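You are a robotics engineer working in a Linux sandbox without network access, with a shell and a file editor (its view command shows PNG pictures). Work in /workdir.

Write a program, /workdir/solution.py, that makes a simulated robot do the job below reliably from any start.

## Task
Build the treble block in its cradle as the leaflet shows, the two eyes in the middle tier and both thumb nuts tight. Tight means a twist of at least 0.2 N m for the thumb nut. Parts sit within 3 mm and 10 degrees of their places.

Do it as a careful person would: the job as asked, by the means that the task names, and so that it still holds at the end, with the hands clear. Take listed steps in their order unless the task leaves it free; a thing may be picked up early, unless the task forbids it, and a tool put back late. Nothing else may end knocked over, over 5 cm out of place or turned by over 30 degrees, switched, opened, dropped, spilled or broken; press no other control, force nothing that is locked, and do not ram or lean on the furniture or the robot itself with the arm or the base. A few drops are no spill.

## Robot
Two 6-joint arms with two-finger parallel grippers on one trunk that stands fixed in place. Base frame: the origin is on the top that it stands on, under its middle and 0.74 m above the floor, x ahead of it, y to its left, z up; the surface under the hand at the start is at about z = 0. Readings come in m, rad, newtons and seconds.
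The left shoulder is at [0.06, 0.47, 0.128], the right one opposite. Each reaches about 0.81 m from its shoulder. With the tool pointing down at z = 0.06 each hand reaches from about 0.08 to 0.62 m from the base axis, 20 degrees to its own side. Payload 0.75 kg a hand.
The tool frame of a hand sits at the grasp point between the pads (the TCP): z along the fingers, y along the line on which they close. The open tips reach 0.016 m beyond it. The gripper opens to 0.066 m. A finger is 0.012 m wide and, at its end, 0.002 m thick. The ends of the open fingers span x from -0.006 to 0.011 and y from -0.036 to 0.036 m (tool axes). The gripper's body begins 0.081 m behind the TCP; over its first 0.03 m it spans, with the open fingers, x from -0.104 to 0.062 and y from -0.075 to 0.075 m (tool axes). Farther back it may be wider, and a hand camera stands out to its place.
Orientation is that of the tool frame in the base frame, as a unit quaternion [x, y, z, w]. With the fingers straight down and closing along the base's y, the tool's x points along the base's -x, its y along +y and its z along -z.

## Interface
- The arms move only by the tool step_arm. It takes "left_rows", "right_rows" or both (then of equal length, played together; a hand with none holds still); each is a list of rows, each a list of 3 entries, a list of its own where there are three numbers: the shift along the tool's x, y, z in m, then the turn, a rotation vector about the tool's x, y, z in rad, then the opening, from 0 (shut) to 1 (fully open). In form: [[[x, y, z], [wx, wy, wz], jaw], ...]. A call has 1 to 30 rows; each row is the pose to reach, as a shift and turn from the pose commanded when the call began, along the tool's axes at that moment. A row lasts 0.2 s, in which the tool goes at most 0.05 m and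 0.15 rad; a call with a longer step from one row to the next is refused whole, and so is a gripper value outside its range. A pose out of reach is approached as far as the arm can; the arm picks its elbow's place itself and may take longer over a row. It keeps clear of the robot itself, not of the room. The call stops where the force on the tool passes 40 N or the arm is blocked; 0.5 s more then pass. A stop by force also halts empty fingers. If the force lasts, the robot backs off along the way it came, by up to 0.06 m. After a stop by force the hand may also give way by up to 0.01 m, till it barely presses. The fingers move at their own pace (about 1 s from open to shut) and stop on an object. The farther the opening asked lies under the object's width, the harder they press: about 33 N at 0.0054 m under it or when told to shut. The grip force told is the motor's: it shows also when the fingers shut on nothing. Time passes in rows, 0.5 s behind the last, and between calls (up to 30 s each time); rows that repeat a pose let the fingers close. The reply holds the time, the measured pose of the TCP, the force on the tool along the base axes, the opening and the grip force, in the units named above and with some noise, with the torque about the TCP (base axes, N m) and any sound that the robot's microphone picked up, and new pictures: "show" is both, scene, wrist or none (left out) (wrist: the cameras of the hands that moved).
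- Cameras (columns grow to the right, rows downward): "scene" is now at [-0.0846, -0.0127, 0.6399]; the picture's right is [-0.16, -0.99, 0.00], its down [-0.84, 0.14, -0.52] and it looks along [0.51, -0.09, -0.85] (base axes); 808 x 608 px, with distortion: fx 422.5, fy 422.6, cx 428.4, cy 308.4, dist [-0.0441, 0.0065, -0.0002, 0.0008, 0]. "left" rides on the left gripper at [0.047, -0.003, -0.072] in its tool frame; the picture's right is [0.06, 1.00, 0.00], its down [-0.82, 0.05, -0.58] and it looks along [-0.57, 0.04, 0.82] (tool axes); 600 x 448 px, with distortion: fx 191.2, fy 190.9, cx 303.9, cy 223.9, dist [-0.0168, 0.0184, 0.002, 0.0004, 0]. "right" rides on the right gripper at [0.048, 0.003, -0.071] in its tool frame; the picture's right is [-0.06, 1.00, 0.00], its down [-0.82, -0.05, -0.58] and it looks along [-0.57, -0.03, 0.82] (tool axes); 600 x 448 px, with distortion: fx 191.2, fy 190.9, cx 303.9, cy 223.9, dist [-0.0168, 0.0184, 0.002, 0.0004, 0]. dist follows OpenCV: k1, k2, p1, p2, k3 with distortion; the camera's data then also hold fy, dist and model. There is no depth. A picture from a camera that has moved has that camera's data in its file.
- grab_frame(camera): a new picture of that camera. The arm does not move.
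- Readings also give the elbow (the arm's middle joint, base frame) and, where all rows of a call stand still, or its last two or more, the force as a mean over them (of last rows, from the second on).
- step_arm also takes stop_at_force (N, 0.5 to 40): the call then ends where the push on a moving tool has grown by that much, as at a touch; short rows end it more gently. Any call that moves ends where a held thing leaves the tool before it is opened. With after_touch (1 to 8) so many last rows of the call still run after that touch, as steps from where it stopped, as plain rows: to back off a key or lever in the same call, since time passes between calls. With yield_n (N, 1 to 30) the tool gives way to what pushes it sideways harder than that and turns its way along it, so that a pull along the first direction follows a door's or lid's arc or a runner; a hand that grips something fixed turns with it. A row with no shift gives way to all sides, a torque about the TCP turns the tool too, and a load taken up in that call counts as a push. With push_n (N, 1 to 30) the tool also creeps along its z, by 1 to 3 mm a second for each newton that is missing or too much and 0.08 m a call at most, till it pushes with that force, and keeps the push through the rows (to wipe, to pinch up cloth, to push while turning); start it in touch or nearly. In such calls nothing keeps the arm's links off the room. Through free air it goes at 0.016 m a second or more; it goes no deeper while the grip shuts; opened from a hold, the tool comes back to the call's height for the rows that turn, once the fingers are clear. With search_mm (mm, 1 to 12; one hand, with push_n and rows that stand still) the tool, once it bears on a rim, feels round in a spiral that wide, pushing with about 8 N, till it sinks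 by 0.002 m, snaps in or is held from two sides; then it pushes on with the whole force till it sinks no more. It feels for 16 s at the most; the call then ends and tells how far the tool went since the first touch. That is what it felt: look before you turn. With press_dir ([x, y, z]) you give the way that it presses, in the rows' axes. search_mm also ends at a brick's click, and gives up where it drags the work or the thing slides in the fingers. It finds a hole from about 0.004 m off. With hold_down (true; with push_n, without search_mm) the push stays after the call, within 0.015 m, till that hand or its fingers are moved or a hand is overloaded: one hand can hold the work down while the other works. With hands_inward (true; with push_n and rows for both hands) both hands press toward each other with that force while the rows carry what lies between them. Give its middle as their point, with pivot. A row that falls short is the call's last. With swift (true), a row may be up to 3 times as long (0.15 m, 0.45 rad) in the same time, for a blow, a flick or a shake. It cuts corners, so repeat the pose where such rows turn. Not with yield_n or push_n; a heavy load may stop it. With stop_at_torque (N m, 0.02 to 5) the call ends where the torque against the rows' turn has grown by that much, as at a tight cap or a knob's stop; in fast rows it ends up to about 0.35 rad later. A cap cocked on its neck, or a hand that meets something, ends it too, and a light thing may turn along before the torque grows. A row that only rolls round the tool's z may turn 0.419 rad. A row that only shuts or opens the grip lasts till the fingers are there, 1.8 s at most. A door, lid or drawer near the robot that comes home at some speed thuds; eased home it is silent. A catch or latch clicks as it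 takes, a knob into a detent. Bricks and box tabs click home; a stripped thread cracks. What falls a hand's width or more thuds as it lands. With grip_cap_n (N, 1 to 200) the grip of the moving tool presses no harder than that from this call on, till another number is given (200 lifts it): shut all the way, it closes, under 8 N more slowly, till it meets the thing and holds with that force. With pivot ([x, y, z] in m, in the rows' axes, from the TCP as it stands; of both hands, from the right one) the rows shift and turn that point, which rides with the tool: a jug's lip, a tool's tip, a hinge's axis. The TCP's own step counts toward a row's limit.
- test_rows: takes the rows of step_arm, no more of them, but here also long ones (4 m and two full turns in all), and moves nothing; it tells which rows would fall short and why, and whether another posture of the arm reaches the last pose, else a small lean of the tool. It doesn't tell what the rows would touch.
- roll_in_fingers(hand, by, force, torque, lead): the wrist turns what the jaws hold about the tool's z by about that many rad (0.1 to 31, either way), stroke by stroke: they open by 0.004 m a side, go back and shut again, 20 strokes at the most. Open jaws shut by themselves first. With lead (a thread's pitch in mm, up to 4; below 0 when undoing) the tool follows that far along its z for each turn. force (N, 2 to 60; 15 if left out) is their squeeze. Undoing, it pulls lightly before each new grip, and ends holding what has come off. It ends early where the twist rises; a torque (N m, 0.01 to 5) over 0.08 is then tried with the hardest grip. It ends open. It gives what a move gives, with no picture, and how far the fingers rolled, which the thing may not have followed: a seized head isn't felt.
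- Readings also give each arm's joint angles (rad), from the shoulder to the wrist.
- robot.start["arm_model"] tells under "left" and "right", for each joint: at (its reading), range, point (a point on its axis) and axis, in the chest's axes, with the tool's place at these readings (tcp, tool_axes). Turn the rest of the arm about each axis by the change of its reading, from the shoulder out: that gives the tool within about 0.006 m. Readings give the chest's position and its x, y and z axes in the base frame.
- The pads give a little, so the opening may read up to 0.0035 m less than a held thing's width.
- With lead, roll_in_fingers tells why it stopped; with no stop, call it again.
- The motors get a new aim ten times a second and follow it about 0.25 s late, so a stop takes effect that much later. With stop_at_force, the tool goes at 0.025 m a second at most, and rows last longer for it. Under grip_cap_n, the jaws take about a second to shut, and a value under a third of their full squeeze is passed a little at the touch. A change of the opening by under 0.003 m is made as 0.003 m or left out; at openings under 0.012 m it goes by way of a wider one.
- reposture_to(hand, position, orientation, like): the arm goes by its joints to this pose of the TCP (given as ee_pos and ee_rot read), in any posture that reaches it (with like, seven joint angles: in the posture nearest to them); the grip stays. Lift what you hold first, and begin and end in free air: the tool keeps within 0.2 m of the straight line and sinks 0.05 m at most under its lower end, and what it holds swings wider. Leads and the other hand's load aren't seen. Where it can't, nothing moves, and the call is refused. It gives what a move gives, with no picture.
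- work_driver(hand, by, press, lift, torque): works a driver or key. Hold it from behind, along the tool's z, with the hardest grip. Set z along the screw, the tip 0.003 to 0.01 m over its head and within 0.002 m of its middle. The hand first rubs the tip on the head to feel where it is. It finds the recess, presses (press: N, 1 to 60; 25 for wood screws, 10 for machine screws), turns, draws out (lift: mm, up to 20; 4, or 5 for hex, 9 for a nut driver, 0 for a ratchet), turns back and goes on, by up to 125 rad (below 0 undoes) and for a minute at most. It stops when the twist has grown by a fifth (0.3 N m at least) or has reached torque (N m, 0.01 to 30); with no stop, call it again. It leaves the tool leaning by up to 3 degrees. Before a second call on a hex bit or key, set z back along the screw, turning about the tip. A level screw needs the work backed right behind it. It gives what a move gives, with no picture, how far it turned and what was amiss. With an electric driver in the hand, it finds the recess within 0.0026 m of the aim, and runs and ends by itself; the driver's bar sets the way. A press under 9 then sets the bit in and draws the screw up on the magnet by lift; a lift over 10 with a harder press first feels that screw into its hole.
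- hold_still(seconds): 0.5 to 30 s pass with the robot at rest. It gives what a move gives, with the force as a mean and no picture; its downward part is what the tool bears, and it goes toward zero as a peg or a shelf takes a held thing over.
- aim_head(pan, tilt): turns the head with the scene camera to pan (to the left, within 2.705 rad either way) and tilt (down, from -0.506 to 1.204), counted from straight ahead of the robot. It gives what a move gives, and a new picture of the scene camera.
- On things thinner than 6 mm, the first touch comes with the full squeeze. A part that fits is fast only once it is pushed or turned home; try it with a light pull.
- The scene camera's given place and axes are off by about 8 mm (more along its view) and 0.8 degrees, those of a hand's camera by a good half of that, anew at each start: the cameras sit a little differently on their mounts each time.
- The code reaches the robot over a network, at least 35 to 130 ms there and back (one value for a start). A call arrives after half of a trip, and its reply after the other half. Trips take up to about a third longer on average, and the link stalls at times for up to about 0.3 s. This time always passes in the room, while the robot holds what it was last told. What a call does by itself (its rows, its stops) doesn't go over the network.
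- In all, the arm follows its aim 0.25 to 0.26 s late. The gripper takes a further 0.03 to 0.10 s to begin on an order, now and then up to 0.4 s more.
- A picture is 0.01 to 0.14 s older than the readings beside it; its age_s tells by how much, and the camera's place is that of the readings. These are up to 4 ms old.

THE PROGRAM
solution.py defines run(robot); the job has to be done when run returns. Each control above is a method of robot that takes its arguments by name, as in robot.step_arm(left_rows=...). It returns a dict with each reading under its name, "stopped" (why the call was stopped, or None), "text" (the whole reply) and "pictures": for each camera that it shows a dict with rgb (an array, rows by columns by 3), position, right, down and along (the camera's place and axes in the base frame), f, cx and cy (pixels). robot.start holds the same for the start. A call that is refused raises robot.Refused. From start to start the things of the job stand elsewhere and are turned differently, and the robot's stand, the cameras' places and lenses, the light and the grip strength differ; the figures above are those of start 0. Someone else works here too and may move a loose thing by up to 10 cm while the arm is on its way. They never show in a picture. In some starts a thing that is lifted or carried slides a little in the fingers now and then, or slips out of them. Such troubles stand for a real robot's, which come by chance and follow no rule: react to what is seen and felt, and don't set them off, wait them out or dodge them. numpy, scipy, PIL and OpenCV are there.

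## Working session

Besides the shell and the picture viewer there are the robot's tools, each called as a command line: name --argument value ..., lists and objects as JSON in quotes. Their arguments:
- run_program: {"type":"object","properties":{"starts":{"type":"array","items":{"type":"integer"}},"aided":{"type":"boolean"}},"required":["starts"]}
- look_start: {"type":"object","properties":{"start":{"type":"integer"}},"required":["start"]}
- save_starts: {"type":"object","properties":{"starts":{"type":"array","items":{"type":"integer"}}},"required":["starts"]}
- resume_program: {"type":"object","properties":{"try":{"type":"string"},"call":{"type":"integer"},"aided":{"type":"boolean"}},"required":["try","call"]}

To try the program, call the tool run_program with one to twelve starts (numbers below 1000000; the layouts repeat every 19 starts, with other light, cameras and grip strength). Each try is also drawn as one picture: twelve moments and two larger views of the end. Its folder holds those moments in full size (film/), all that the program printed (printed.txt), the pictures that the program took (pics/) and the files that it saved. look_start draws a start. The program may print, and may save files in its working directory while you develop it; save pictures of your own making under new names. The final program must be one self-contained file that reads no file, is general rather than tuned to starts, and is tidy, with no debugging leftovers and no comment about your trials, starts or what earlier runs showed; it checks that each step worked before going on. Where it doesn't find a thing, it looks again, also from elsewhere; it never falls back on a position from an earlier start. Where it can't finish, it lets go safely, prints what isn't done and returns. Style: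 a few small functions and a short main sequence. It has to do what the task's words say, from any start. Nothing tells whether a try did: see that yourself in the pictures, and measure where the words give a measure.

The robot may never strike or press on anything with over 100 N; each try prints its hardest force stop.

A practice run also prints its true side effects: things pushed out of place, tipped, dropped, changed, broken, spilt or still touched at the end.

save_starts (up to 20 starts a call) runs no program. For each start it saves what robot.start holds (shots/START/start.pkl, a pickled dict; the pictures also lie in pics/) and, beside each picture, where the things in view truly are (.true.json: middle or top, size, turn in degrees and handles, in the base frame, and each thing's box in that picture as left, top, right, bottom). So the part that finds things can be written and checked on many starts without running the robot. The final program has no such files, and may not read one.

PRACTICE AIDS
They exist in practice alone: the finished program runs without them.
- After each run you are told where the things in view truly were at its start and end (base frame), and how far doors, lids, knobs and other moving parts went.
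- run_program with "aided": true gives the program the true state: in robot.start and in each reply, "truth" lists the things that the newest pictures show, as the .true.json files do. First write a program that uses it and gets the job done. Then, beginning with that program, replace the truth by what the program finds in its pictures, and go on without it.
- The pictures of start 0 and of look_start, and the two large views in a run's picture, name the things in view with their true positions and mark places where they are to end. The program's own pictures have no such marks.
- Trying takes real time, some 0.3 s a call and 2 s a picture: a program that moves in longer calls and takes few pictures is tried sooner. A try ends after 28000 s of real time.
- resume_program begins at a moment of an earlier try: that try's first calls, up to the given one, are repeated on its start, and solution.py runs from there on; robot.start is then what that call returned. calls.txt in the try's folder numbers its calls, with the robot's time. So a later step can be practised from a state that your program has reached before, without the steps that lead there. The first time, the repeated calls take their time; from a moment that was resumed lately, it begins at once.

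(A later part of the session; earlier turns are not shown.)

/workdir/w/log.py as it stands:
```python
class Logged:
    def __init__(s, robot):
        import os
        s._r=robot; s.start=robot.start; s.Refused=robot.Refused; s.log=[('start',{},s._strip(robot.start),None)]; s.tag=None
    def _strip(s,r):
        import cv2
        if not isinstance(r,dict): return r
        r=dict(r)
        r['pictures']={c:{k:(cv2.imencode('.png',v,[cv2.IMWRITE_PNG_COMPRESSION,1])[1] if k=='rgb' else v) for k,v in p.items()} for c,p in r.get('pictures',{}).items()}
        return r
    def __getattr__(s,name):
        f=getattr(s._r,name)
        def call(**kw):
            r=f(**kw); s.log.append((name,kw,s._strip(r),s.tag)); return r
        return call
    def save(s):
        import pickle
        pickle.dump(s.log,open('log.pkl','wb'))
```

```bash
cd /workdir; d=$(ls -d runs/*|tail -1); ls $d; head -95 $d/printed.txt | sed 's/right t //; s/w 0.066 None//; s/  */ /g' | awk 'NR<24 || NR%2==0'; tail -n +194 $d/printed.txt | grep -v '^left\|^chest\|^head' | cut -c1-900
```

```text
calls.txt
film
film.png
log.pkl
pics
printed.txt
solution.py
/workdir/runs/004_start2 ['.link', 'solution.py', 'printed.txt', 'pics']
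left t 1.9 cmd [0.25 0.4 0.3 ] err [ 3.7 -1.3 -0.7] rot [-0.3438 0. -0.1146] F [ 9.4 -4.1 7.8] 
3.1 cmd [ 0.38 -0.02 0.2 ] err [ -5.8 -12.2 6.6] rot [ 0.3438 -0.1146 0.1146] F [-5.9 -9.2 -3.2] 
3.9 cmd [ 0.38 -0.02 0.2 ] err [ -5.8 -12. 6.7] rot [ 0.3438 -0.1146 0.1146] F [-5.3 -8.7 -2. ] 
4.6 cmd [ 0.38 -0.02 0.2 ] err [ -5.8 -12. 6.8] rot [ 0.3438 -0.1146 0.1146] F [-4.9 -7.2 -1.1] 
5.4 cmd [ 0.38 -0.02 0.2 ] err [ -5.9 -11.9 6.8] rot [ 0.3438 -0.1146 0.1146] F [-4.7 -7.4 -0.8] 
6.1 cmd [ 0.38 -0.02 0.2 ] err [ -5.9 -11.9 6.8] rot [ 0.3438 -0.1146 0.1146] F [-3.6 -6.1 -1. ] 
6.9 cmd [ 0.38 -0.02 0.2 ] err [ -5.9 -11.8 6.8] rot [ 0.3438 -0.1146 0.1146] F [-3.7 -6.1 -0.5] 
7.6 cmd [ 0.38 -0.02 0.2 ] err [ -6. -11.8 6.8] rot [ 0.3438 -0.1146 0.1146] F [-3.9 -6.7 0.6] 
8.4 cmd [ 0.382 -0.02 0.2 ] err [ -8. -11.7 6.8] rot [ 0.3438 -0.1146 0.1146] F [-3.2 -4.1 0.7] 
9.1 cmd [ 0.384 -0.02 0.2 ] err [ -8.3 -12.1 5.2] rot [ 0.3438 -0.1146 0. ] F [-4. -5.5 -1. ] 
9.9 cmd [ 0.386 -0.02 0.2 ] err [-10.2 -12. 5. ] rot [ 0.3438 -0.1146 0. ] F [-4.6 -4.9 0.2] 
10.6 cmd [ 0.388 -0.02 0.2 ] err [-10.4 -12.9 4.9] rot [ 0.3438 -0.1146 0. ] F [-3.2 -4.4 0.5] 
11.4 cmd [ 0.39 -0.02 0.2 ] err [-10.6 -13.3 4.1] rot [ 0.3438 -0.1146 0. ] F [-2.1 -3.3 0.8] 
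12.1 cmd [ 0.392 -0.02 0.2 ] err [-12.4 -13.4 4. ] rot [ 0.4584 -0.1146 0. ] F [-3.7 -3.4 1.1] 
12.9 cmd [ 0.394 -0.02 0.2 ] err [-13.6 -13.6 4. ] rot [ 0.4584 -0.2292 0. ] F [-2.7 -4.2 1.5] 
13.6 cmd [ 0.396 -0.02 0.2 ] err [-14.7 -14.4 3.9] rot [ 0.4584 -0.2292 0. ] F [-2. -2.9 3. ] 
14.4 cmd [ 0.398 -0.02 0.2 ] err [-16.6 -14.4 3.9] rot [ 0.4584 -0.2292 0. ] F [-2.8 -2.3 1.9] 
15.2 cmd [ 0.4 -0.02 0.2 ] err [-15.8 -13.5 -13.4] rot [-0.8021 0.8021 0. ] F [ 4.4 7.3 -2.8] 
16.0 cmd [ 0.402 -0.02 0.2 ] err [-16.5 -13.3 -18.1] rot [-1.0313 0.9167 0. ] F [11.6 15.8 2.5] 
16.8 cmd [ 0.404 -0.02 0.2 ] err [-17.4 -14.7 -10.7] rot [-0.3438 0.4584 0. ] F [-3.6 -3.7 -5.3] 
17.5 cmd [ 0.406 -0.02 0.2 ] err [-19.3 -14.8 -10.4] rot [-0.3438 0.4584 0. ] F [-2.9 -3.1 -4.1] 
18.3 cmd [ 0.408 -0.02 0.2 ] err [-19.6 -15.8 -12.3] rot [-0.4584 0.5729 0. ] F [2.8 3.7 0. ] 
19.0 cmd [ 0.406 -0.02 0.2 ] err [-17.6 -15.7 -13.4] rot [-0.5729 0.5729 0. ] F [ 7.3 11.1 2.4] 
20.5 cmd [ 0.402 -0.02 0.2 ] err [-16.6 -16.3 -17.5] rot [-1.0313 0.9167 0.1146] F [18.5 23.4 6.8] 
22.0 cmd [ 0.398 -0.02 0.2 ] err [-16.3 -16.1 -18.6] rot [-1.1459 0.9167 0. ] F [20.3 26. 9.1] 
23.6 cmd [ 0.394 -0.02 0.2 ] err [-16.5 -15.6 -18. ] rot [-1.0313 0.9167 0. ] F [21.2 28.5 9. ] 
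25.1 cmd [ 0.39 -0.02 0.2 ] err [-15.8 -16.2 -17.6] rot [-1.0313 0.9167 0. ] F [21.5 29.3 10.4] 
26.6 cmd [ 0.386 -0.02 0.2 ] err [-15.9 -15.8 -18.4] rot [-1.0313 0.8021 0.1146] F [20.9 28.9 9.7] 
28.1 cmd [ 0.382 -0.02 0.2 ] err [-16. -16. -18.2] rot [-1.0313 0.9167 0.1146] F [20.4 29. 10.4] 
29.8 cmd [ 0.38 -0.018 0.2 ] err [-17.1 -16.5 -17.6] rot [-1.0313 0.8021 0.1146] F [-1.5 -3.8 -7.2] 
31.3 cmd [ 0.38 -0.014 0.2 ] err [-17.9 -18.1 -3.6] rot [ 0.3438 -0.1146 0. ] F [-14. -20.4 -12.1] 
32.8 cmd [ 0.38 -0.01 0.2 ] err [-18.6 -18.8 2.1] rot [ 0.6875 -0.4584 0. ] F [-16.1 -25. -12.1] 
34.3 cmd [ 0.38 -0.006 0.2 ] err [-17.9 -19.2 3.4] rot [ 0.6875 -0.4584 0. ] F [-15.4 -23.4 -11.2] 
35.8 cmd [ 0.38 -0.002 0.2 ] err [-17.6 -18.8 2.9] rot [ 0.6875 -0.4584 0.1146] F [-11.3 -16.9 -6. ] 
37.4 cmd [0.38 0.002 0.2 ] err [-19.1 -21.2 1.1] rot [ 0.4584 -0.3438 0.1146] F [-0.8 -2. 1.9] 
38.9 cmd [0.38 0.006 0.2 ] err [-19.5 -23.6 1.1] rot [ 0.6875 -0.3438 0.1146] F [ -6.8 -10.6 -2.9] 
40.5 cmd [0.38 0.006 0.2 ] err [-20. -23.1 1.2] rot [ 0.6875 -0.4584 0.1146] F [ -8.5 -12.8 -3.8] 
42.1 cmd [0.38 0.002 0.2 ] err [-20.7 -20.5 -19.3] rot [-1.1459 0.8021 0. ] F [17.8 27.4 7.8] 
43.6 cmd [ 0.38 -0.002 0.2 ] err [-20.6 -20.6 -19.5] rot [-1.1459 0.8021 0. ] F [18.8 30.2 9.2] 
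45.2 cmd [ 0.38 -0.006 0.2 ] err [-20.5 -20.9 -19.1] rot [-1.1459 0.8021 -0.1146] F [19.2 29.5 10.1] 
46.7 cmd [ 0.38 -0.01 0.2 ] err [-20.2 -20.5 -18.9] rot [-1.1459 0.8021 -0.1146] F [19.6 29.5 10.3] 
48.2 cmd [ 0.38 -0.014 0.2 ] err [-20.5 -20.5 -17.7] rot [-1.1459 0.8021 -0.1146] F [18.7 29. 9.2] 
49.8 cmd [ 0.38 -0.018 0.2 ] err [-20.5 -20.3 -17.5] rot [-1.0313 0.6875 -0.1146] F [19.4 28.9 9.4] 
51.3 cmd [ 0.38 -0.02 0.202] err [-20.5 -20.6 -20. ] rot [-1.0313 0.6875 0. ] F [-0.8 1.5 -7.1] 
52.8 cmd [ 0.38 -0.02 0.206] err [-21. -21.7 -18.4] rot [-1.0313 0.6875 0. ] F [-3. -4.4 -8.9] 
54.4 cmd [ 0.38 -0.02 0.21] err [-20.5 -22.5 -14.7] rot [-0.5729 0.4584 0. ] F [-7.2 -9.4 -9.8] 
55.9 cmd [ 0.38 -0.02 0.214] err [-20.8 -22.8 -12. ] rot [-0.3438 0.3438 0. ] F [-7.4 -8.2 -8.9] 
57.4 cmd [ 0.38 -0.02 0.218] err [-21. -23.3 -4.9] rot [ 0.2292 -0.1146 0. ] F [-14.3 -18.7 -11.5] 
58.9 cmd [ 0.38 -0.02 0.222] err [-21.4 -23.8 0.1] rot [ 0.6875 -0.4584 0. ] F [-17.3 -24.6 -13.5] 
60.5 cmd [ 0.38 -0.02 0.226] err [-21.2 -23.4 -0. ] rot [ 0.6875 -0.4584 0. ] F [-11.9 -15.1 -8.4] 
62.0 cmd [ 0.38 -0.02 0.226] err [-21.1 -23.5 0.8] rot [ 0.5729 -0.4584 0. ] F [5.8 8.3 9.1] 
63.5 cmd [ 0.38 -0.02 0.222] err [-20.4 -22.5 -10.8] rot [-0.3438 0.2292 0. ] F [13.4 19.1 10.5] 
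65.0 cmd [ 0.38 -0.02 0.218] err [-19.9 -21.7 -12.2] rot [-0.4584 0.3438 0. ] F [15.5 21.9 10.1] 
66.5 cmd [ 0.38 -0.02 0.214] err [-19.8 -21.6 -16.8] rot [-1.0313 0.6875 0. ] F [19.2 28.2 10.7] 
68.0 cmd [ 0.38 -0.02 0.21] err [-19.8 -21.6 -17.3] rot [-1.1459 0.6875 -0.1146] F [19.8 29.2 9.4] 
69.5 cmd [ 0.38 -0.02 0.206] err [-19.9 -21.8 -17.7] rot [-1.0313 0.6875 -0.1146] F [19. 28.4 10.5] 
71.0 cmd [ 0.38 -0.02 0.202] err [-19.9 -21.7 -17.8] rot [-1.1459 0.8021 -0.1146] F [19.8 28.2 10.3] 
73.1 cmd [ 0.3776 -0.0085 0.2019] err [-20.1221 -25.3276 0.5118] rot [ 0.5945 -0.4213 -0.2403] F [-15.5 -22.4 -10.2] 
88.07193350791931
t: 193.0
right_ee_pos: [0.3205, -0.0685, 0.1978]
right_ee_rot: [0.004, 0.998, 0.043, 0.035]
right_contact_force: [9.5, 13.3, 4.1]
right_mean force: [10.92, 16.12, 4.63]
right_wrist_torque: [-0.29, 0.09, 0.03]
right_gripper_width: 0.066
right_grasp_force: 0.0
right_joint angles: [1.0, 0.342, 0.0, 1.208, -0.012, 1.48, 1.007]
right_elbow: [0.1448, -0.338, 0.391]
{'stopped': None, 'text': 'right hand would fall short: row 3, 4, 5, 6, 7, 8, 9 (row 3: the arm is stretched; short by 0.038 m and 0.017 rad; no clear posture reaches the last pose from here)', 'right hand would fall short': 'row 3, 4, 5, 6, 7, 8, 9 (row 3: the arm is stretched; short by 0.038 m and 0.017 rad; no clear posture reaches the last pose from here)', 'pictures': {}}
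right t 194.4 cmd [0.6  0.2  0.25] err [-223.7 -214.2  -27.8] rot [ 5.5042 -4.5868 -0.4587] F [ -8.8 -12.8  -3.8] w 0.066 None
t: 194.4
right_ee_pos: [0.3763, -0.0142, 0.2222]
right_ee_rot: [0.004, 0.998, 0.048, 0.04]
right_contact_force: [-8.8, -12.8, -3.8]
right_wrist_torque: [0.36, -0.17, -0.01]
right_gripper_width: 0.066
right_grasp_force: 0.1
right_joint angles: [0.969, 0.831, 0.0, 0.279, -0.012, 1.909, 0.97]
right_elbow: [0.2081, -0.254, 0.287]
right hand out of reach, approached as far as the arm can: row 3 (row 3: the arm is stretched; short by 0.036 m and 0.017 rad)
right joints allow a turn about the tool's z of: [2.094, -4.014]
t: 195.9
right_ee_pos: [0.3525, -0.0954, 0.2296]
right_ee_rot: [0.001, 1.0, -0.019, -0.013]
right_contact_force: [16.2, 22.7, 10.8]
right_wrist_torque: [-0.37, 0.19, -0.03]
right_gripper_width: 0.066
right_grasp_force: 0.1
right_joint angles: [0.909, 0.48, 0.0, 0.883, -0.002, 1.827, 0.908]
right_elbow: [0.178, -0.319, 0.367]
t: 196.9
right_ee_pos: [0.351, -0.0978, 0.1792]
right_ee_rot: [0.001, 1.0, -0.02, -0.014]
right_contact_force: [15.1, 19.9, 5.6]
right_wrist_torque: [-0.36, 0.15, -0.04]
right_gripper_width: 0.066
right_grasp_force: 0.1
right_joint angles: [0.908, 0.443, 0.0, 1.112, -0.002, 1.637, 0.908]
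right_elbow: [0.1721, -0.326, 0.374]
```

```bash
cd /workdir; cat > w/kin0.py <<'EOF'
import numpy as np
from scipy.spatial.transform import Rotation as Rot
np.set_printoptions(precision=4, suppress=True, linewidth=170)
def Rx(a): c,s=np.cos(a),np.sin(a); return np.array([[1,0,0],[0,c,-s],[0,s,c]])
def Ry(a): c,s=np.cos(a),np.sin(a); return np.array([[c,0,s],[0,1,0],[-s,0,c]])
def Rz(a): c,s=np.cos(a),np.sin(a); return np.array([[c,-s,0],[s,c,0],[0,0,1]])
DOWN=np.diag([-1.,1,-1])
UP=np.array([0.05955,0,0.3]); FORE=0.3; HAND=0.1997
FL=Ry(np.pi/2)
def q6(q,side):
    q=np.array(q)[[0,1,3,4,5,6]]
    return q*([-1,1,1,-1,1,-1] if side=='left' else 1)
def shoulder(side): return np.array([0.06,0.47 if side=='left' else -0.47,0.128])
def fk(q,side,jac=False):
    p0=shoulder(side); R1=Rz(q[0]); R2=R1@Ry(q[1]); pe=p0+R2@UP; R3=R2@Ry(q[2]-np.pi/2); pw=pe+R3[:,0]*FORE
    R4=R3@Rx(q[3]); R5=R4@Ry(q[4]); R6=R5@Rx(q[5]); p=pw+R6[:,0]*HAND
    if not jac: return p,R6@FL
    ax=np.array([[0,0,1],R1[:,1],R1[:,1],R3[:,0],R4[:,1],R5[:,0]]); pt=np.array([p0,p0,pe,pw,pw,pw])
    return p,R6@FL,np.vstack([np.cross(ax,p-pt).T,ax.T])
def ik(p,R,side):
    w=p-R[:,2]*HAND-shoulder(side); q1=np.arctan2(w[1],w[0]); r=np.hypot(w[0],w[1]); d=np.hypot(r,w[2]); a=np.linalg.norm(UP); b=np.arctan2(UP[0],UP[2])
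    c=(d*d-a*a-FORE**2)/(2*a*FORE)
    if abs(c)>1: return None
    e=np.arccos(c); q2=np.arctan2(r,w[2])-np.arctan2(FORE*np.sin(e),a+FORE*c)-b; q3=e+b
    M=(Rz(q1)@Ry(q2+q3-np.pi/2)).T@R@FL.T
    return np.array([q1,q2,q3,np.arctan2(M[1,0],-M[2,0]),np.arccos(np.clip(M[0,0],-1,1)),np.arctan2(M[0,1],M[0,2])])
EOF
cat > w/t1.py <<'EOF'
import sys; sys.path.insert(0,'w')
from kin0 import *
import pickle,cv2
log=pickle.load(open('runs/004_start2/log.pkl','rb'))
for side in ('left','right'):
    E=[]
    for n,kw,r,_ in log:
        if side+'_ee_pos' not in r: continue
        q=q6(r[side+'_joint angles'],side); p,R=fk(q,side)
        Rm=Rot.from_quat(r[side+'_ee_rot']).as_matrix(); qi=ik(np.array(r[side+'_ee_pos']),Rm,side)
        E.append(np.r_[(r[side+'_ee_pos']-p)*1000,np.degrees(Rot.from_matrix(Rm@R.T).as_rotvec()),(qi-q)*1000])
    print(side,np.mean(E,0),np.std(E,0))
for i in range(19):
    d=pickle.load(open(f'shots/{i}/start.pkl','rb')); c=d['pictures']['scene']
    hsv=cv2.cvtColor(c['rgb'],cv2.COLOR_RGB2HSV); m=((hsv[...,0]>100)&(hsv[...,0]<125)&(hsv[...,1]>50)&(hsv[...,2]>60)).astype(np.uint8)
    v,u=np.nonzero(m); xy=cv2.undistortPoints(np.c_[u,v].astype(float)[:,None],np.array([[c['f'],0,c['cx']],[0,c['fy'],c['cy']],[0,0,1]]),c['dist'])[:,0]
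    D=c['along']+xy[:,:1]*c['right']+xy[:,1:]*c['down']; P=c['position']+D*((0.018-c['position'][2])/D[:,2:])
    P=P[(abs(P[:,0]-0.39)<0.12)&(abs(P[:,1])<0.22)][:,:2]
    P=P[np.linalg.norm(P-np.median(P,0),axis=1)<0.16]
    w,V=np.linalg.eigh(np.cov(P.T)); ctr=P.mean(0)
    print(i,ctr,round(np.degrees(np.arctan(V[0,1]/V[1,1]))),len(P),'dist L,R',np.hypot(*(ctr-[.06,.47])).round(3),np.hypot(*(ctr-[.06,-.47])).round(3))
EOF
python3 w/t1.py
```

```text
left [ 0.1949  0.0838  0.1265 -0.0517 -0.0631  0.0869  1.1845 -0.2549 -0.2529 -0.4965 -0.8337 -0.4544] [0.1284 0.0882 0.2491 0.032  0.0524 0.055  0.4676 0.5905 0.7525 0.5498 0.7608 1.0328]Traceback (most recent call last):
  File "/workdir/w/t1.py", line 11, in <module>
    E.append(np.r_[(r[side+'_ee_pos']-p)*1000,np.degrees(Rot.from_matrix(Rm@R.T).as_rotvec()),(qi-q)*1000])
                                                                                               ~~^~
TypeError: unsupported operand type(s) for -: 'NoneType' and 'float'
```

```bash
cd /workdir; sed -i 's/,(qi-q)\*1000\]/]/' w/t1.py; python3 w/t1.py; python3 - <<'EOF'
import sys; sys.path.insert(0,'w')
from kin0 import *
import pickle
for i in range(0,19,3):
    d=pickle.load(open(f'shots/{i}/start.pkl','rb'))
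    for side in ('left','right'):
        m=d['arm_model'][side]; P=np.array(m['point']); q=q6(m['at'],side); p,R=fk(q,side)
        print(i,side,np.linalg.norm(P[3]-P[1]).round(4),np.linalg.norm(P[5]-P[3]).round(4),np.linalg.norm(m['tcp']-P[5]).round(4),(m['tcp']+np.array([0,0,.128])-p)*1000,(d[side+'_ee_pos']-p)*1000, q)
EOF
```

```text
left [ 0.1949  0.0838  0.1265 -0.0517 -0.0631  0.0869] [0.1284 0.0882 0.2491 0.032  0.0524 0.055 ]
right [ 0.1176 -0.0334  0.0271 -0.0008 -0.0465 -0.0428] [0.2869 0.2608 0.3488 0.0693 0.0574 0.0626]
0 [ 0.3812 -0.0666] 4 478 dist L,R 0.625 0.516
1 [0.3554 0.0885] 14 10 dist L,R 0.482 0.632
2 [0.3528 0.0254] -1 50 dist L,R 0.532 0.575
3 [0.3332 0.0332] -36 37 dist L,R 0.515 0.573
4 [0.3436 0.0505] 16 91 dist L,R 0.506 0.593
5 [ 0.3672 -0.0205] 1 573 dist L,R 0.579 0.544
6 [ 0.3825 -0.0752] 2 433 dist L,R 0.633 0.51
7 [ 0.3633 -0.0347] -2 47 dist L,R 0.589 0.531
8 [0.3731 0.0246] 3 423 dist L,R 0.544 0.585
0 left 0.3059 0.3 0.1997 [ 0.1282  0.0064 -0.0408] [-0.0718  0.1064  0.0592] [-0.9877  0.851   0.2674 -0.0003  2.0366 -0.9851]
0 right 0.3059 0.3 0.1997 [0.0905 0.0076 0.0191] [0.1905 0.1076 0.0191] [ 0.6552 -0.0792  1.4371 -0.0007  1.7933  0.6528]
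3 left 0.3059 0.2999 0.1997 [0.1007 0.0011 0.0409] [0.0007 0.2011 0.2409] [-0.9039  0.2887  1.2327 -0.      1.6329 -0.9029]
3 right 0.3059 0.3 0.1997 [0.0344 0.007  0.0723] [ 0.2344  0.007  -0.1277] [0.8842 0.1803 1.3867 0.0002 1.5867 0.8814]
6 left 0.3059 0.3 0.1997 [ 0.1036  0.026  -0.0241] [ 0.1036  0.126  -0.0241] [-0.9139  0.3384  1.1573 -0.0007  1.6591 -0.9128]
6 right 0.3059 0.3 0.1998 [ 0.0963  0.017  -0.0644] [ 0.0963  0.017  -0.1644] [ 0.8953  0.2361  1.3083 -0.0005  1.6097  0.8947]
9 left 0.3059 0.3 0.1997 [0.0613 0.0106 0.0542] [-0.1387  0.1106  0.0542] [-0.9381  0.465   0.9591  0.0002  1.7319 -0.9364]
9 right 0.3058 0.3 0.1997 [ 0.1059  0.0149 -0.0767] [ 0.2059  0.4149 -0.0767] [ 0.8578  0.0237  1.2495 -0.0002  1.8801  0.8564]
12 left 0.3058 0.3 0.1997 [ 0.0614 -0.0035  0.0741] [-0.0386  0.0965  0.0741] [-0.9308  0.4266  1.0205  0.0005  1.7075 -0.9294]
12 right 0.3059 0.2999 0.1997 [ 0.0904 -0.0062  0.0256] [ 0.1904  0.0938 -0.1744] [0.8728 0.1073 1.3627 0.     1.6856 0.8714]
15 left 0.3059 0.3 0.1997 [0.1143 0.0608 0.023 ] [ 0.2143 -0.0392  0.023 ] [-0.9252  0.3988  1.0657  0.0002  1.6907 -0.9238]
15 right 0.3058 0.3 0.1997 [ 0.0825 -0.0077  0.0071] [-0.0175 -0.1077  0.0071] [ 0.7404  0.2503  1.2849 -0.0012  1.616   0.7376]
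18 left 0.3059 0.3 0.1997 [ 0.1572  0.0542 -0.0134] [0.0572 0.0542 0.0866] [-0.9516  0.5393  0.8378 -0.0002  1.779  -0.9498]
18 right 0.3059 0.2999 0.1997 [ 0.0793 -0.0058  0.0014] [0.1793 0.1942 0.1014] [ 0.7142  0.1534  1.4207 -0.0002  1.58    0.7121]Traceback (most recent call last):
  File "/workdir/w/t1.py", line 16, in <module>
    v,u=np.nonzero(m); xy=cv2.undistortPoints(np.c_[u,v].astype(float)[:,None],np.array([[c['f'],0,c['cx']],[0,c['fy'],c['cy']],[0,0,1]]),c['dist'])[:,0]
                          ~~~~~~~~~~~~~~~~~~~^^^^^^^^^^^^^^^^^^^^^^^^^^^^^^^^^^^^^^^^^^^^^^^^^^^^^^^^^^^^^^^^^^^^^^^^^^^^^^^^^^^^^^^^^^^^^^^^^^^^^^^
cv2.error: OpenCV(4.12.0) /io/opencv/modules/calib3d/src/undistort.dispatch.cpp:347: error: (-215:Assertion failed) CV_IS_MAT(_src) && CV_IS_MAT(_dst) && (_src->rows == 1 || _src->cols == 1) && (_dst->rows == 1 || _dst->cols == 1) && _src->cols + _src->rows - 1 == _dst->rows + _dst->cols - 1 && (CV_MAT_TYPE(_src->type) == CV_32FC2 || CV_MAT_TYPE(_src->type) == CV_64FC2) && (CV_MAT_TYPE(_dst->type) == CV_32FC2 || CV_MAT_TYPE(_dst->type) == CV_64FC2) in function 'cvUndistortPointsInternal'
```

```bash
cd /workdir; cat w/kin0.py w/log.py > solution.py; cat >> solution.py <<'EOF'
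class Arm:
    def __init__(s, robot, side):
        s.robot, s.side = robot, side
        s.take(robot.start); s.qc=s.q.copy()
    def take(s, r):
        s.q = q6(r[s.side+'_joint angles'],s.side)
    def goq(s,q,hold=0,v=0.12,**kw):
        cp,cR=fk(s.qc,s.side); n=max(1,int(np.ceil(np.abs(q-s.qc).max()/v*2)))
        rows=[]
        for k in range(1,n+1):
            p,R=fk(s.qc+(q-s.qc)*k/n,s.side); rows.append([(cR.T@(p-cp)).tolist(),Rot.from_matrix(cR.T@R).as_rotvec().tolist(),1.0])
        s.qc=q.copy(); s.robot.tag=(s.side,q.copy())
        r=s.robot.step_arm(**{s.side+'_rows':rows+[rows[-1]]*hold},**kw); s.take(r)
        if 'reach' in r['text'] or r['stopped']: print(r['text'])
def run(robot):
    robot=Logged(robot); rng=np.random.default_rng(1)
    for side,sg in (('right',1),('left',-1)):
        A=Arm(robot,side)
        q0=np.array([0.6*sg,0.35,1.2,0,1.2,0.3*sg])
        p,R=fk(q0,side); print(p)
        robot.tag=(side,q0)
        r=robot.reposture_to(hand=side,position=p.tolist(),orientation=Rot.from_matrix(R).as_quat().tolist()); A.qc=q0.copy()
        for i in range(3): robot.hold_still(seconds=3)
        for d,n,st in (([1,1,1,1,1,1],22,.003),([-1,-1,-1,-1,-1,-1],30,.003),([1,1,-1,1,-1,1],16,.006),([-1,-1,1,-1,1,-1],16,.006)):
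            for i in range(n): A.goq(A.qc+np.array(d)*st)
        for i in range(60):
            A.goq(q0+rng.normal(size=6)*rng.choice([0.01,0.03,0.06]),hold=int(rng.choice([0,0,2])))
        robot.hold_still(seconds=20);robot.hold_still(seconds=20)
        A.goq(np.array([0.1*sg,-0.2,1.5,0,1.5,0]))
    robot.save()
EOF
cat > w/plot.py <<'EOF'
import numpy as np,cv2
COL=[(200,0,0),(0,0,220),(0,150,0),(0,140,220),(180,0,180),(150,150,0),(0,0,0)]
def panel(series,title='',w=600,h=260,dots=False):
    im=np.full((h,w,3),255,np.uint8)
    X=np.concatenate([np.asarray(s[0],float) for s in series]);Y=np.concatenate([np.asarray(s[1],float) for s in series])
    x0,x1,y0,y1=np.nanmin(X),np.nanmax(X),np.nanmin(Y),np.nanmax(Y); x1+=1e-9;y1+=1e-9
    f=lambda x,y:np.c_[45+(np.asarray(x)-x0)/(x1-x0)*(w-55),h-20-(np.asarray(y)-y0)/(y1-y0)*(h-40)]
    for y in np.linspace(y0,y1,5):
        p=f([x0,x1],[y,y]).astype(int); cv2.line(im,tuple(p[0]),tuple(p[1]),(220,220,220)); cv2.putText(im,'%.3g'%y,(0,p[0,1]+4),0,.38,(0,0,0))
    for x in np.linspace(x0,x1,5): cv2.putText(im,'%.3g'%x,(int(f([x],[y0])[0,0])-15,h-4),0,.38,(0,0,0))
    for k,s in enumerate(series):
        p=f(s[0],s[1]); p=p[np.isfinite(p).all(1)].astype(np.int32)
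        if not dots: cv2.polylines(im,[p],False,COL[k%7],1,cv2.LINE_AA)
        for a in p: cv2.circle(im,tuple(a),2 if dots else 1,COL[k%7],-1)
    cv2.putText(im,title,(50,13),0,.45,(0,0,0)); return im
def grid(ims,n):
    ims=list(ims)
    while len(ims)%n: ims.append(ims[0]*0)
    return np.vstack([np.hstack(ims[k:k+n]) for k in range(0,len(ims),n)])
EOF
```

```text
(no output)
```

run_program --starts '[0]'

```text
start 0: the program ran to its end; ended at 378 s after 302 calls; force stops 0; side effects: none; picture: runs/005_start0/film.png
truly, at the start (base frame, m): bolted cheek middle [0.313, 0.063, 0.054], turned -6.0 degrees; wooden spacer middle [0.448, 0.13, 0.009], turned -10.0 degrees; wooden spacer middle [0.512, 0.216, 0.009], turned 129.0 degrees; sheave bush middle [0.525, -0.232, 0.008], turned 172.0 degrees; block sheave middle [0.447, -0.232, 0.008], turned -64.0 degrees; block partition middle [0.598, -0.504, 0.005], turned -145.0 degrees; large eye spacer middle [0.349, 0.316, 0.009], turned -102.0 degrees; small eye spacer middle [0.599, 0.236, 0.009], turned -130.0 degrees; sheave bush middle [0.553, -0.274, 0.008], turned -46.0 degrees; block sheave middle [0.339, -0.232, 0.008], turned -116.0 degrees; block partition middle [0.496, -0.04, 0.005], turned 124.0 degrees; wooden spacer middle [0.371, 0.186, 0.009], turned 107.0 degrees; wooden spacer middle [0.13, 0.298, 0.009], turned 138.0 degrees; sheave bush middle [0.177, -0.221, 0.008], turned 124.0 degrees; block sheave middle [0.192, -0.455, 0.008], turned 32.0 degrees; strapped cheek middle [0.21, -0.07, 0.007], turned 154.0 degrees
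truly, at the end (base frame, m): bolted cheek middle [0.313, 0.063, 0.054], turned -6.0 degrees; wooden spacer middle [0.448, 0.13, 0.009], turned -10.0 degrees; wooden spacer middle [0.512, 0.216, 0.009], turned 129.0 degrees; sheave bush middle [0.525, -0.232, 0.008], turned 172.0 degrees; block sheave middle [0.447, -0.232, 0.008], turned -64.0 degrees; block partition middle [0.598, -0.504, 0.005], turned -145.0 degrees; large eye spacer middle [0.349, 0.316, 0.009], turned -102.0 degrees; small eye spacer middle [0.599, 0.236, 0.009], turned -130.0 degrees; sheave bush middle [0.553, -0.274, 0.008], turned -46.0 degrees; block sheave middle [0.339, -0.232, 0.008], turned -116.0 degrees; block partition middle [0.496, -0.04, 0.005], turned 124.0 degrees; wooden spacer middle [0.371, 0.186, 0.009], turned 107.0 degrees; wooden spacer middle [0.13, 0.298, 0.009], turned 138.0 degrees; sheave bush middle [0.177, -0.221, 0.008], turned 124.0 degrees; block sheave middle [0.192, -0.455, 0.008], turned 32.0 degrees; strapped cheek middle [0.21, -0.07, 0.007], turned 154.0 degrees
[ 0.5015 -0.1679  0.211 ]
[0.5015 0.1679 0.211 ]
```

```bash
cd /workdir; cat > w/t2.py <<'EOF'
import sys,glob; sys.path.insert(0,'w')
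from kin0 import *; from plot import *
import pickle
log=pickle.load(open(sorted(glob.glob('runs/*/log.pkl'))[-1],'rb'))
side='right'
L=[(t[1],r) for n,kw,r,t in log if t and t[0]==side][:-1]
qc=np.array([a for a,r in L]); q=np.array([q6(r[side+'_joint angles'],side) for a,r in L])
tau=np.array([fk(qq,side,True)[2].T@np.r_[r[side+'_contact_force'],r[side+'_wrist_torque']] for qq,(a,r) in zip(q,L)])
n=np.arange(len(q)); ims=[]
for j in range(6):
    ims+= [panel([(n[:90],qc[:90,j]),(n[:90],q[:90,j])],f'j{j} cmd,q',h=200),panel([(n,(q-qc)[:,j]*1000)],'q-qc mrad',h=200),panel([((q-qc)[:,j]*1000,tau[:,j])],'tau vs err',h=200,w=400,dots=True)]
cv2.imwrite('w/a.png',np.vstack([np.hstack(ims[k:k+3]) for k in range(0,18,3)]))
EOF
python3 w/t2.py
```

```text
(no output)
```

View /workdir/w/a.png

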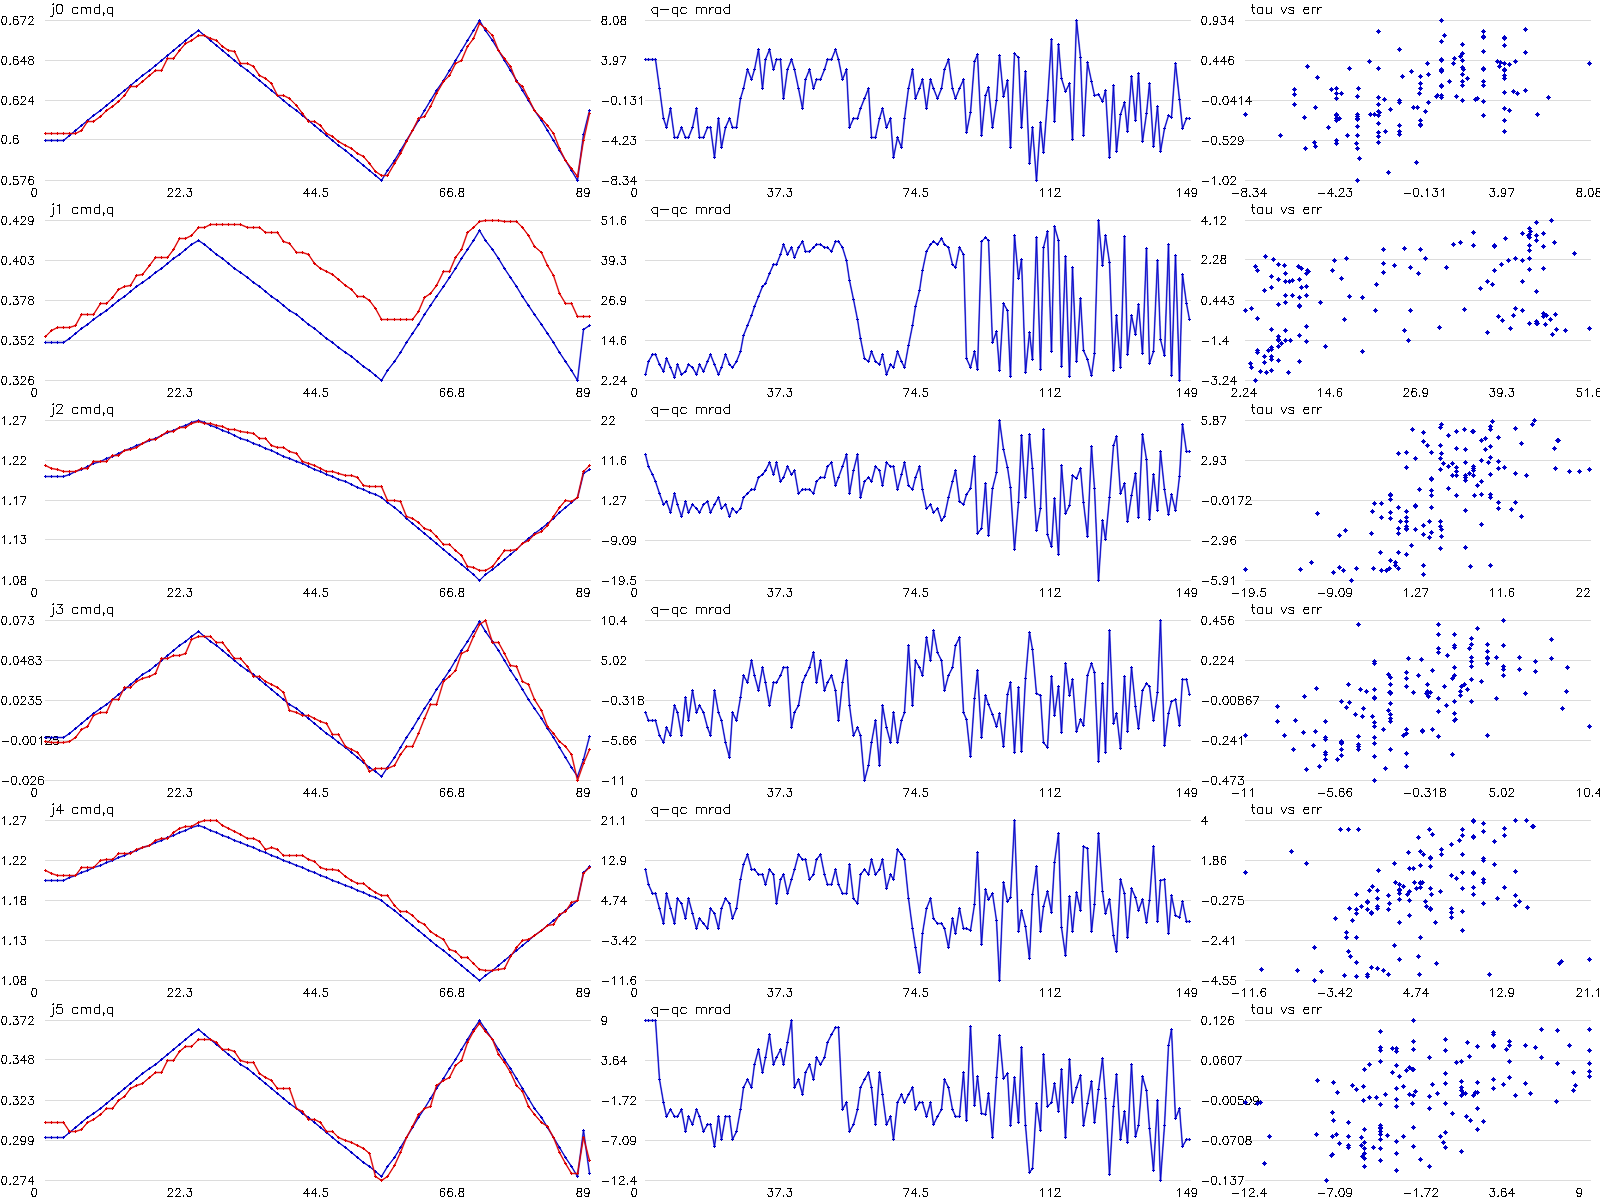

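```bash
cd /workdir; cat >> w/t2.py <<'EOF'
P=np.array([r[side+'_ee_pos'] for a,r in L]); Pc=np.array([fk(a,side)[0] for a in qc])
np.set_printoptions(precision=1)
for i in list(range(0,24))+list(range(38,50)): print(i,L[i][1]['t'],np.round((q[i]-q[i-1])*1000).astype(int),np.round((q[i]-qc[i])*1000).astype(int),(P[i]-P[i-1])*1000,(Pc[i]-Pc[i-1])*1000,L[i][1][side+'_contact_force'])
EOF
python3 w/t2.py
```

```text
0 1.6 [-17  19   9  33 -21 -10] [ 4  4 13 -2 11  9] [  5.2  -0.3 -12.2] [  9.3  -0.3 -20.4] [-13.4, -9.1, -4.9]
1 5.1 [ 0  4 -3 -1 -3  0] [ 4  8 10 -3  8  9] [1.3 0.8 0. ] [0. 0. 0.] [-9.3, -7.3, -1.6]
2 8.6 [ 0  2 -2  0 -2  0] [ 4 10  8 -3  6  9] [ 0.6 -0.1  0. ] [0. 0. 0.] [-7.2, -4.2, -0.8]
3 12.2 [ 0  0 -2  0  0  0] [ 4 10  6 -3  6  9] [0.4 0.  0. ] [0. 0. 0.] [-5.8, -3.2, -0.8]
4 12.9 [ 0  0  0  1  0 -5] [ 1  7  3 -5  3  1] [-0.1  0.2 -0.1] [-1.9  1.3 -3. ] [-1.6, -0.7, 2.7]
5 13.7 [0 1 0 2 0 0] [-2  5  0 -6  0 -2] [-0.8  0.7 -0.6] [-1.9  1.3 -2.9] [1.0, -0.6, 4.1]
6 14.5 [2 7 4 5 9 1] [-3  9  1 -4  6 -4] [-2.4  0.7 -5.5] [-2.   1.3 -2.9] [-8.9, -7.3, -3.5]
7 15.2 [5 0 0 2 0 4] [-1  6 -2 -5  3 -3] [-1.5  1.8 -0.3] [-2.   1.2 -2.9] [0.0, -1.1, 3.8]
8 16.0 [0 0 8 7 0 2] [-4  3  3 -1  0 -4] [-2.1  1.1 -3. ] [-2.   1.2 -2.9] [3.0, 0.9, 5.3]
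9 16.8 [3 7 0 2 8 3] [-4  7  0 -2  5 -4] [-2.1  1.  -4.3] [-2.   1.2 -2.9] [-8.0, -5.5, -2.4]
10 17.5 [4 0 0 0 2 4] [-3  4 -3 -5  4 -3] [-1.4  0.9 -0.7] [-2.   1.2 -2.9] [0.3, -0.6, 3.3]
11 18.3 [2 4 7 8 0 0] [-4  5  1  0  1 -6] [-2.4  1.5 -3.1] [-2.1  1.2 -2.9] [2.1, 0.9, 5.1]
12 19.0 [3 5 0 0 7 5] [-4  7 -2 -3  5 -4] [-2.3  1.4 -3.4] [-2.1  1.2 -2.8] [-4.3, -3.7, 0.9]
13 19.8 [4 2 5 7 0 2] [-3  6  0  1  2 -5] [-2.3  1.8 -2.5] [-2.1  1.1 -2.8] [-1.2, -1.8, 2.8]
14 20.6 [5 1 2 0 0 5] [-1  4 -1 -2 -1 -3] [-2.1  1.9 -2.4] [-2.1  1.1 -2.8] [2.8, 1.2, 3.6]
15 21.3 [0 6 2 4 5 2] [-4  7 -2 -1  1 -4] [-1.4  0.  -3.3] [-2.1  1.1 -2.8] [-0.7, -1.2, 2.5]
16 22.1 [3 1 5 2 2 1] [-4  5  0 -2  0 -6] [-2.3  0.6 -3. ] [-2.1  1.1 -2.8] [-1.0, -0.9, 3.2]
17 22.9 [4 6 4 1 2 4] [-3  8  1 -4 -1 -5] [-1.8  1.2 -3.4] [-2.2  1.1 -2.8] [-2.0, -2.2, 1.7]
18 23.6 [3 5 0 2 7 3] [-3 10 -2 -5  3 -5] [-2.1  1.  -3.2] [-2.2  1.  -2.7] [-3.4, -3.9, 1.2]
19 24.4 [0 0 5 9 2 0] [-6  7  0  1  2 -8] [-2.5  0.8 -2.3] [-2.2  1.  -2.7] [1.6, 1.4, 4.4]
20 25.1 [7 0 5 0 0 7] [-2  4  2 -2 -1 -4] [-2.8  1.8 -1.4] [-2.2  1.  -2.7] [1.9, 1.0, 3.6]
21 25.9 [0 5 0 2 7 0] [-5  6 -1 -3  3 -7] [-1.3 -0.4 -3.3] [-2.2  1.  -2.7] [-2.2, -2.0, 2.4]
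22 26.6 [5 7 4 0 5 6] [-3 10  0 -6  5 -4] [-3.3  1.3 -5.2] [-2.2  1.  -2.7] [-10.4, -8.3, -2.5]
23 27.4 [4 0 0 1 2 3] [-2  7 -3 -8  4 -4] [-1.6  1.4  0. ] [-2.3  0.9 -2.7] [-1.6, -2.5, 2.0]
38 38.8 [-7  0 -2 -2 -2 -5] [ 0 44  7  4 10  3] [ 2.2 -2.2  0.5] [ 2.1 -1.1  2.8] [2.6, 1.3, -5.8]
39 39.6 [ 0 -6  0 -3 -7  0] [ 3 41 10  4  6  6] [1.8 0.  3.1] [ 2.1 -1.2  2.8] [4.5, 4.2, -3.6]
40 40.3 [ -2  -1  -5 -11   0   0] [ 4 43  8 -4  9  9] [ 2.  -1.5  2. ] [ 2.1 -1.2  2.9] [-0.9, 1.2, -7.2]
41 41.1 [ -4  -6  -2  -1  -1 -12] [ 3 40  9 -2 11  0] [ 2.3 -1.9  4.1] [ 2.  -1.2  2.9] [4.6, 3.1, -3.0]
42 41.8 [-5  0 -9 -2  0 -2] [ 1 43  3 -1 14  1] [ 3.1 -1.2  3.7] [ 2.  -1.2  2.9] [4.3, 3.8, -3.4]
43 42.6 [-5 -1 -2  0 -4 -5] [-1 45  4  2 13 -1] [ 2.1 -1.4  1.7] [ 2.  -1.2  2.9] [0.5, 0.3, -6.3]
44 43.5 [ 0 -6 -3 -2 -3  0] [ 2 42  4  3 13  2] [1.3 0.1 3.3] [ 2.  -1.2  2.9] [0.1, 1.0, -6.2]
45 44.3 [-2 -3 -3 -2 -7 -2] [ 3 42  4  4  9  3] [ 2.5 -0.3  4.1] [ 2.  -1.3  2.9] [9.9, 7.8, -0.4]
46 45.1 [-5 -2 -4 -1 -2 -5] [ 1 43  3  6 10  1] [ 2.4 -1.5  2. ] [ 1.9 -1.3  2.9] [1.5, 1.4, -5.2]
47 45.9 [-2 -2  0 -7  0  0] [ 2 44  6  2 13  4] [ 1.  -1.7  0.9] [ 1.9 -1.3  3. ] [0.8, 2.1, -6.7]
48 46.6 [-3 -3 -2  0 -2 -4] [ 2 44  7  5 14  3] [ 1.8 -2.1  2.9] [ 1.9 -1.3  3. ] [2.8, 2.5, -4.9]
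49 47.4 [-2 -4 -3 -7 -7 -2] [ 3 43  7  1 10  4] [ 2.7 -0.8  2.9] [ 1.9 -1.3  3. ] [1.2, 2.6, -6.0]
```

```bash
cd /workdir; cat > w/arm1.py <<'EOF'
def quat(R): return Rot.from_matrix(R).as_quat().tolist()
def rv(R): return Rot.from_matrix(R).as_rotvec()
def pose_for(yaw,lean=0,side_lean=0): return Rz(yaw)@Ry(-lean)@Rx(side_lean)@DOWN
QLO=np.array([-2.9,-1.7,0.45,-2.9,0.25,-2.95]); QHI=np.array([2.9,1.15,2.9,2.9,2.12,2.95])
def okq(q): return q is not None and (q>QLO).all() and (q<QHI).all()
class Arm:
    def __init__(s, robot, side):
        s.robot, s.side = robot, side; s.jaw=1.0
        s.take(robot.start); s.sync(s.q)
        s.lag=np.array([[-3.5,6,0,-4,2,-4],[3.5,42,8,4,11,4]])*1e-3
    def sync(s,q):
        p,R=fk(q,s.side); s.take(s.robot.reposture_to(hand=s.side,position=p.tolist(),orientation=quat(R))); s.qc=q.copy()
    def take(s, r):
        s.r=r; s.q = q6(r[s.side+'_joint angles'],s.side); s.p=np.array(r[s.side+'_ee_pos']); s.w=r[s.side+'_gripper_width']
    def play(s,path,**kw):
        cp,cR=fk(s.qc,s.side); rows=[]
        for q in path:
            p,R=fk(q,s.side); rows.append([(cR.T@(p-cp)).tolist(),rv(cR.T@R).tolist(),s.jaw])
        s.qc=path[-1].copy(); s.robot.tag=(s.side,s.qc.copy())
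        r=s.robot.step_arm(**{s.side+'_rows':rows},**kw); s.take(r)
        if 'reach' in r['text'] or 'short' in r['text'] or r['stopped']:
            print([l for l in r['text'].split('\n') if 'reach' in l or 'short' in l or 'stop' in l]); s.sync(s.q)
        return r
    def goq(s,qt,hold=0,v=0.04,**kw):
        d=qt-s.q; dirn=(d<0).astype(int); qc=qt-s.lag[dirn,np.arange(6)]
        qc=np.where(abs(d)<0.002,s.qc,qc)
        (p0,R0),(p1,R1)=fk(s.qc,s.side),fk(qc,s.side)
        dq=abs(qc-s.qc); n=int(np.ceil(max(1,(dq@[.7,.7,.5,.2,.2,0])/v,(dq@[1,1,1,1,1,1])/0.15)))
        path=[s.qc+(qc-s.qc)*k/n for k in range(1,n+1)]+[qc]*hold
        while len(path)>30: s.play(path[:30]); path=path[30:]
        r=s.play(path,**kw)
        m=abs(d)>0.03; s.lag[dirn[m],np.arange(6)[m]]+=0.6*((s.q-qc)[m]-s.lag[dirn[m],np.arange(6)[m]])
        return r
    def go(s,p,R,**kw):
        q=ik(np.array(p,float),R,s.side); assert okq(q),(p,q); return s.goq(q,**kw)
    def up(s,z=0.19):
        p,R=fk(s.q,s.side); h=(p-shoulder(s.side))*[1,1,0]; h/=np.linalg.norm(h)
        if p[2]>z-0.02: return
        for back in np.arange(0,0.6,0.05):
            R2=Rot.from_rotvec(np.cross(h,[0,0,1])*back).as_matrix()@R; q=ik(np.r_[p[:2],z],R2,s.side)
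            if okq(q): return s.goq(q)
        raise Exception('up')
    def via(s,p,R,**kw):
        s.up(); p=np.array(p,float); h=(p-shoulder(s.side))*[1,1,0]; h/=np.linalg.norm(h)
        for back in np.arange(0,0.6,0.05):
            q=ik(np.r_[p[:2],max(p[2],0.19)],Rot.from_rotvec(np.cross(h,[0,0,1])*back).as_matrix()@R,s.side)
            if okq(q): break
        s.goq(q); return s.go(p,R,**kw)
    def park(s):
        sg=1 if s.side=='right' else -1
        s.up(); s.goq(np.array([-0.1*sg,-0.3,1.6,0,1.7,0]))
EOF
cat w/kin0.py w/log.py w/arm1.py > solution.py; cat >> solution.py <<'EOF'
def run(robot):
    robot=Logged(robot)
    try: main(robot)
    finally: robot.save()
def main(robot):
    rng=np.random.default_rng(1)
    A={s:Arm(robot,s) for s in ('left','right')}
    for a in A.values(): a.park()
    T=robot.aim_head(pan=0,tilt=1.0)['truth']
    T=T['things'] if isinstance(T,dict) else T
    def get(n,near): return min([t for t in T if t['name']==n],key=lambda t:np.hypot(*(np.array(t['centre'][:2])-near)))['centre']
    jobs={'left':[(get('bolted cheek',[0,0])[:2],0.11),(get('wooden spacer',[.3,.3])[:2],0.02),(get('large eye spacer',[0,0])[:2],0.02),(get('small eye spacer',[0,0])[:2],0.02),(get('strapped cheek',[0,0])[:2],0.02),([0.365,0.025],0.03)],
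          'right':[(get('block partition',[.4,-.2])[:2],0.02),(get('block sheave',[.3,-.3])[:2],0.02),(get('sheave bush',[.2,-.3])[:2],0.02),([0.214,-0.395],0.02),([0.365,0.025],0.03)]}
    for side,a in A.items():
        for c,top in jobs[side]:
            h=np.array(c)-shoulder(side)[:2]; head=np.arctan2(h[1],h[0]); first=True
            for dy,lean,off in [(-2.4,-.2,.02),(-1.6,0,.04),(-.8,0,.04),(-.5,.6,0),(0,.2,.04),(0,0.2,0),(.5,.6,0),(.8,0,.04),(1.6,0,.04),(2.4,-.2,.02)]:
                R=pose_for(head+dy,lean); p=np.r_[c,top+0.033+0.015*(lean>0.4)]+Rz(head+dy)@[off,0,0]
                if not okq(ik(p,R,side)): print('skip',c,dy); continue
                if first: a.via(p,R,show='wrist',hold=2)
                else: a.go(p+[0,0,0.02],R); a.go(p,R,show='wrist',hold=2)
                first=False
        a.park()
        for j in (0.8,0.6,0.4,0.2,0,1.0):
            a.jaw=j; a.play([a.qc]*5,show='wrist')
EOF
```

```text
(no output)
```

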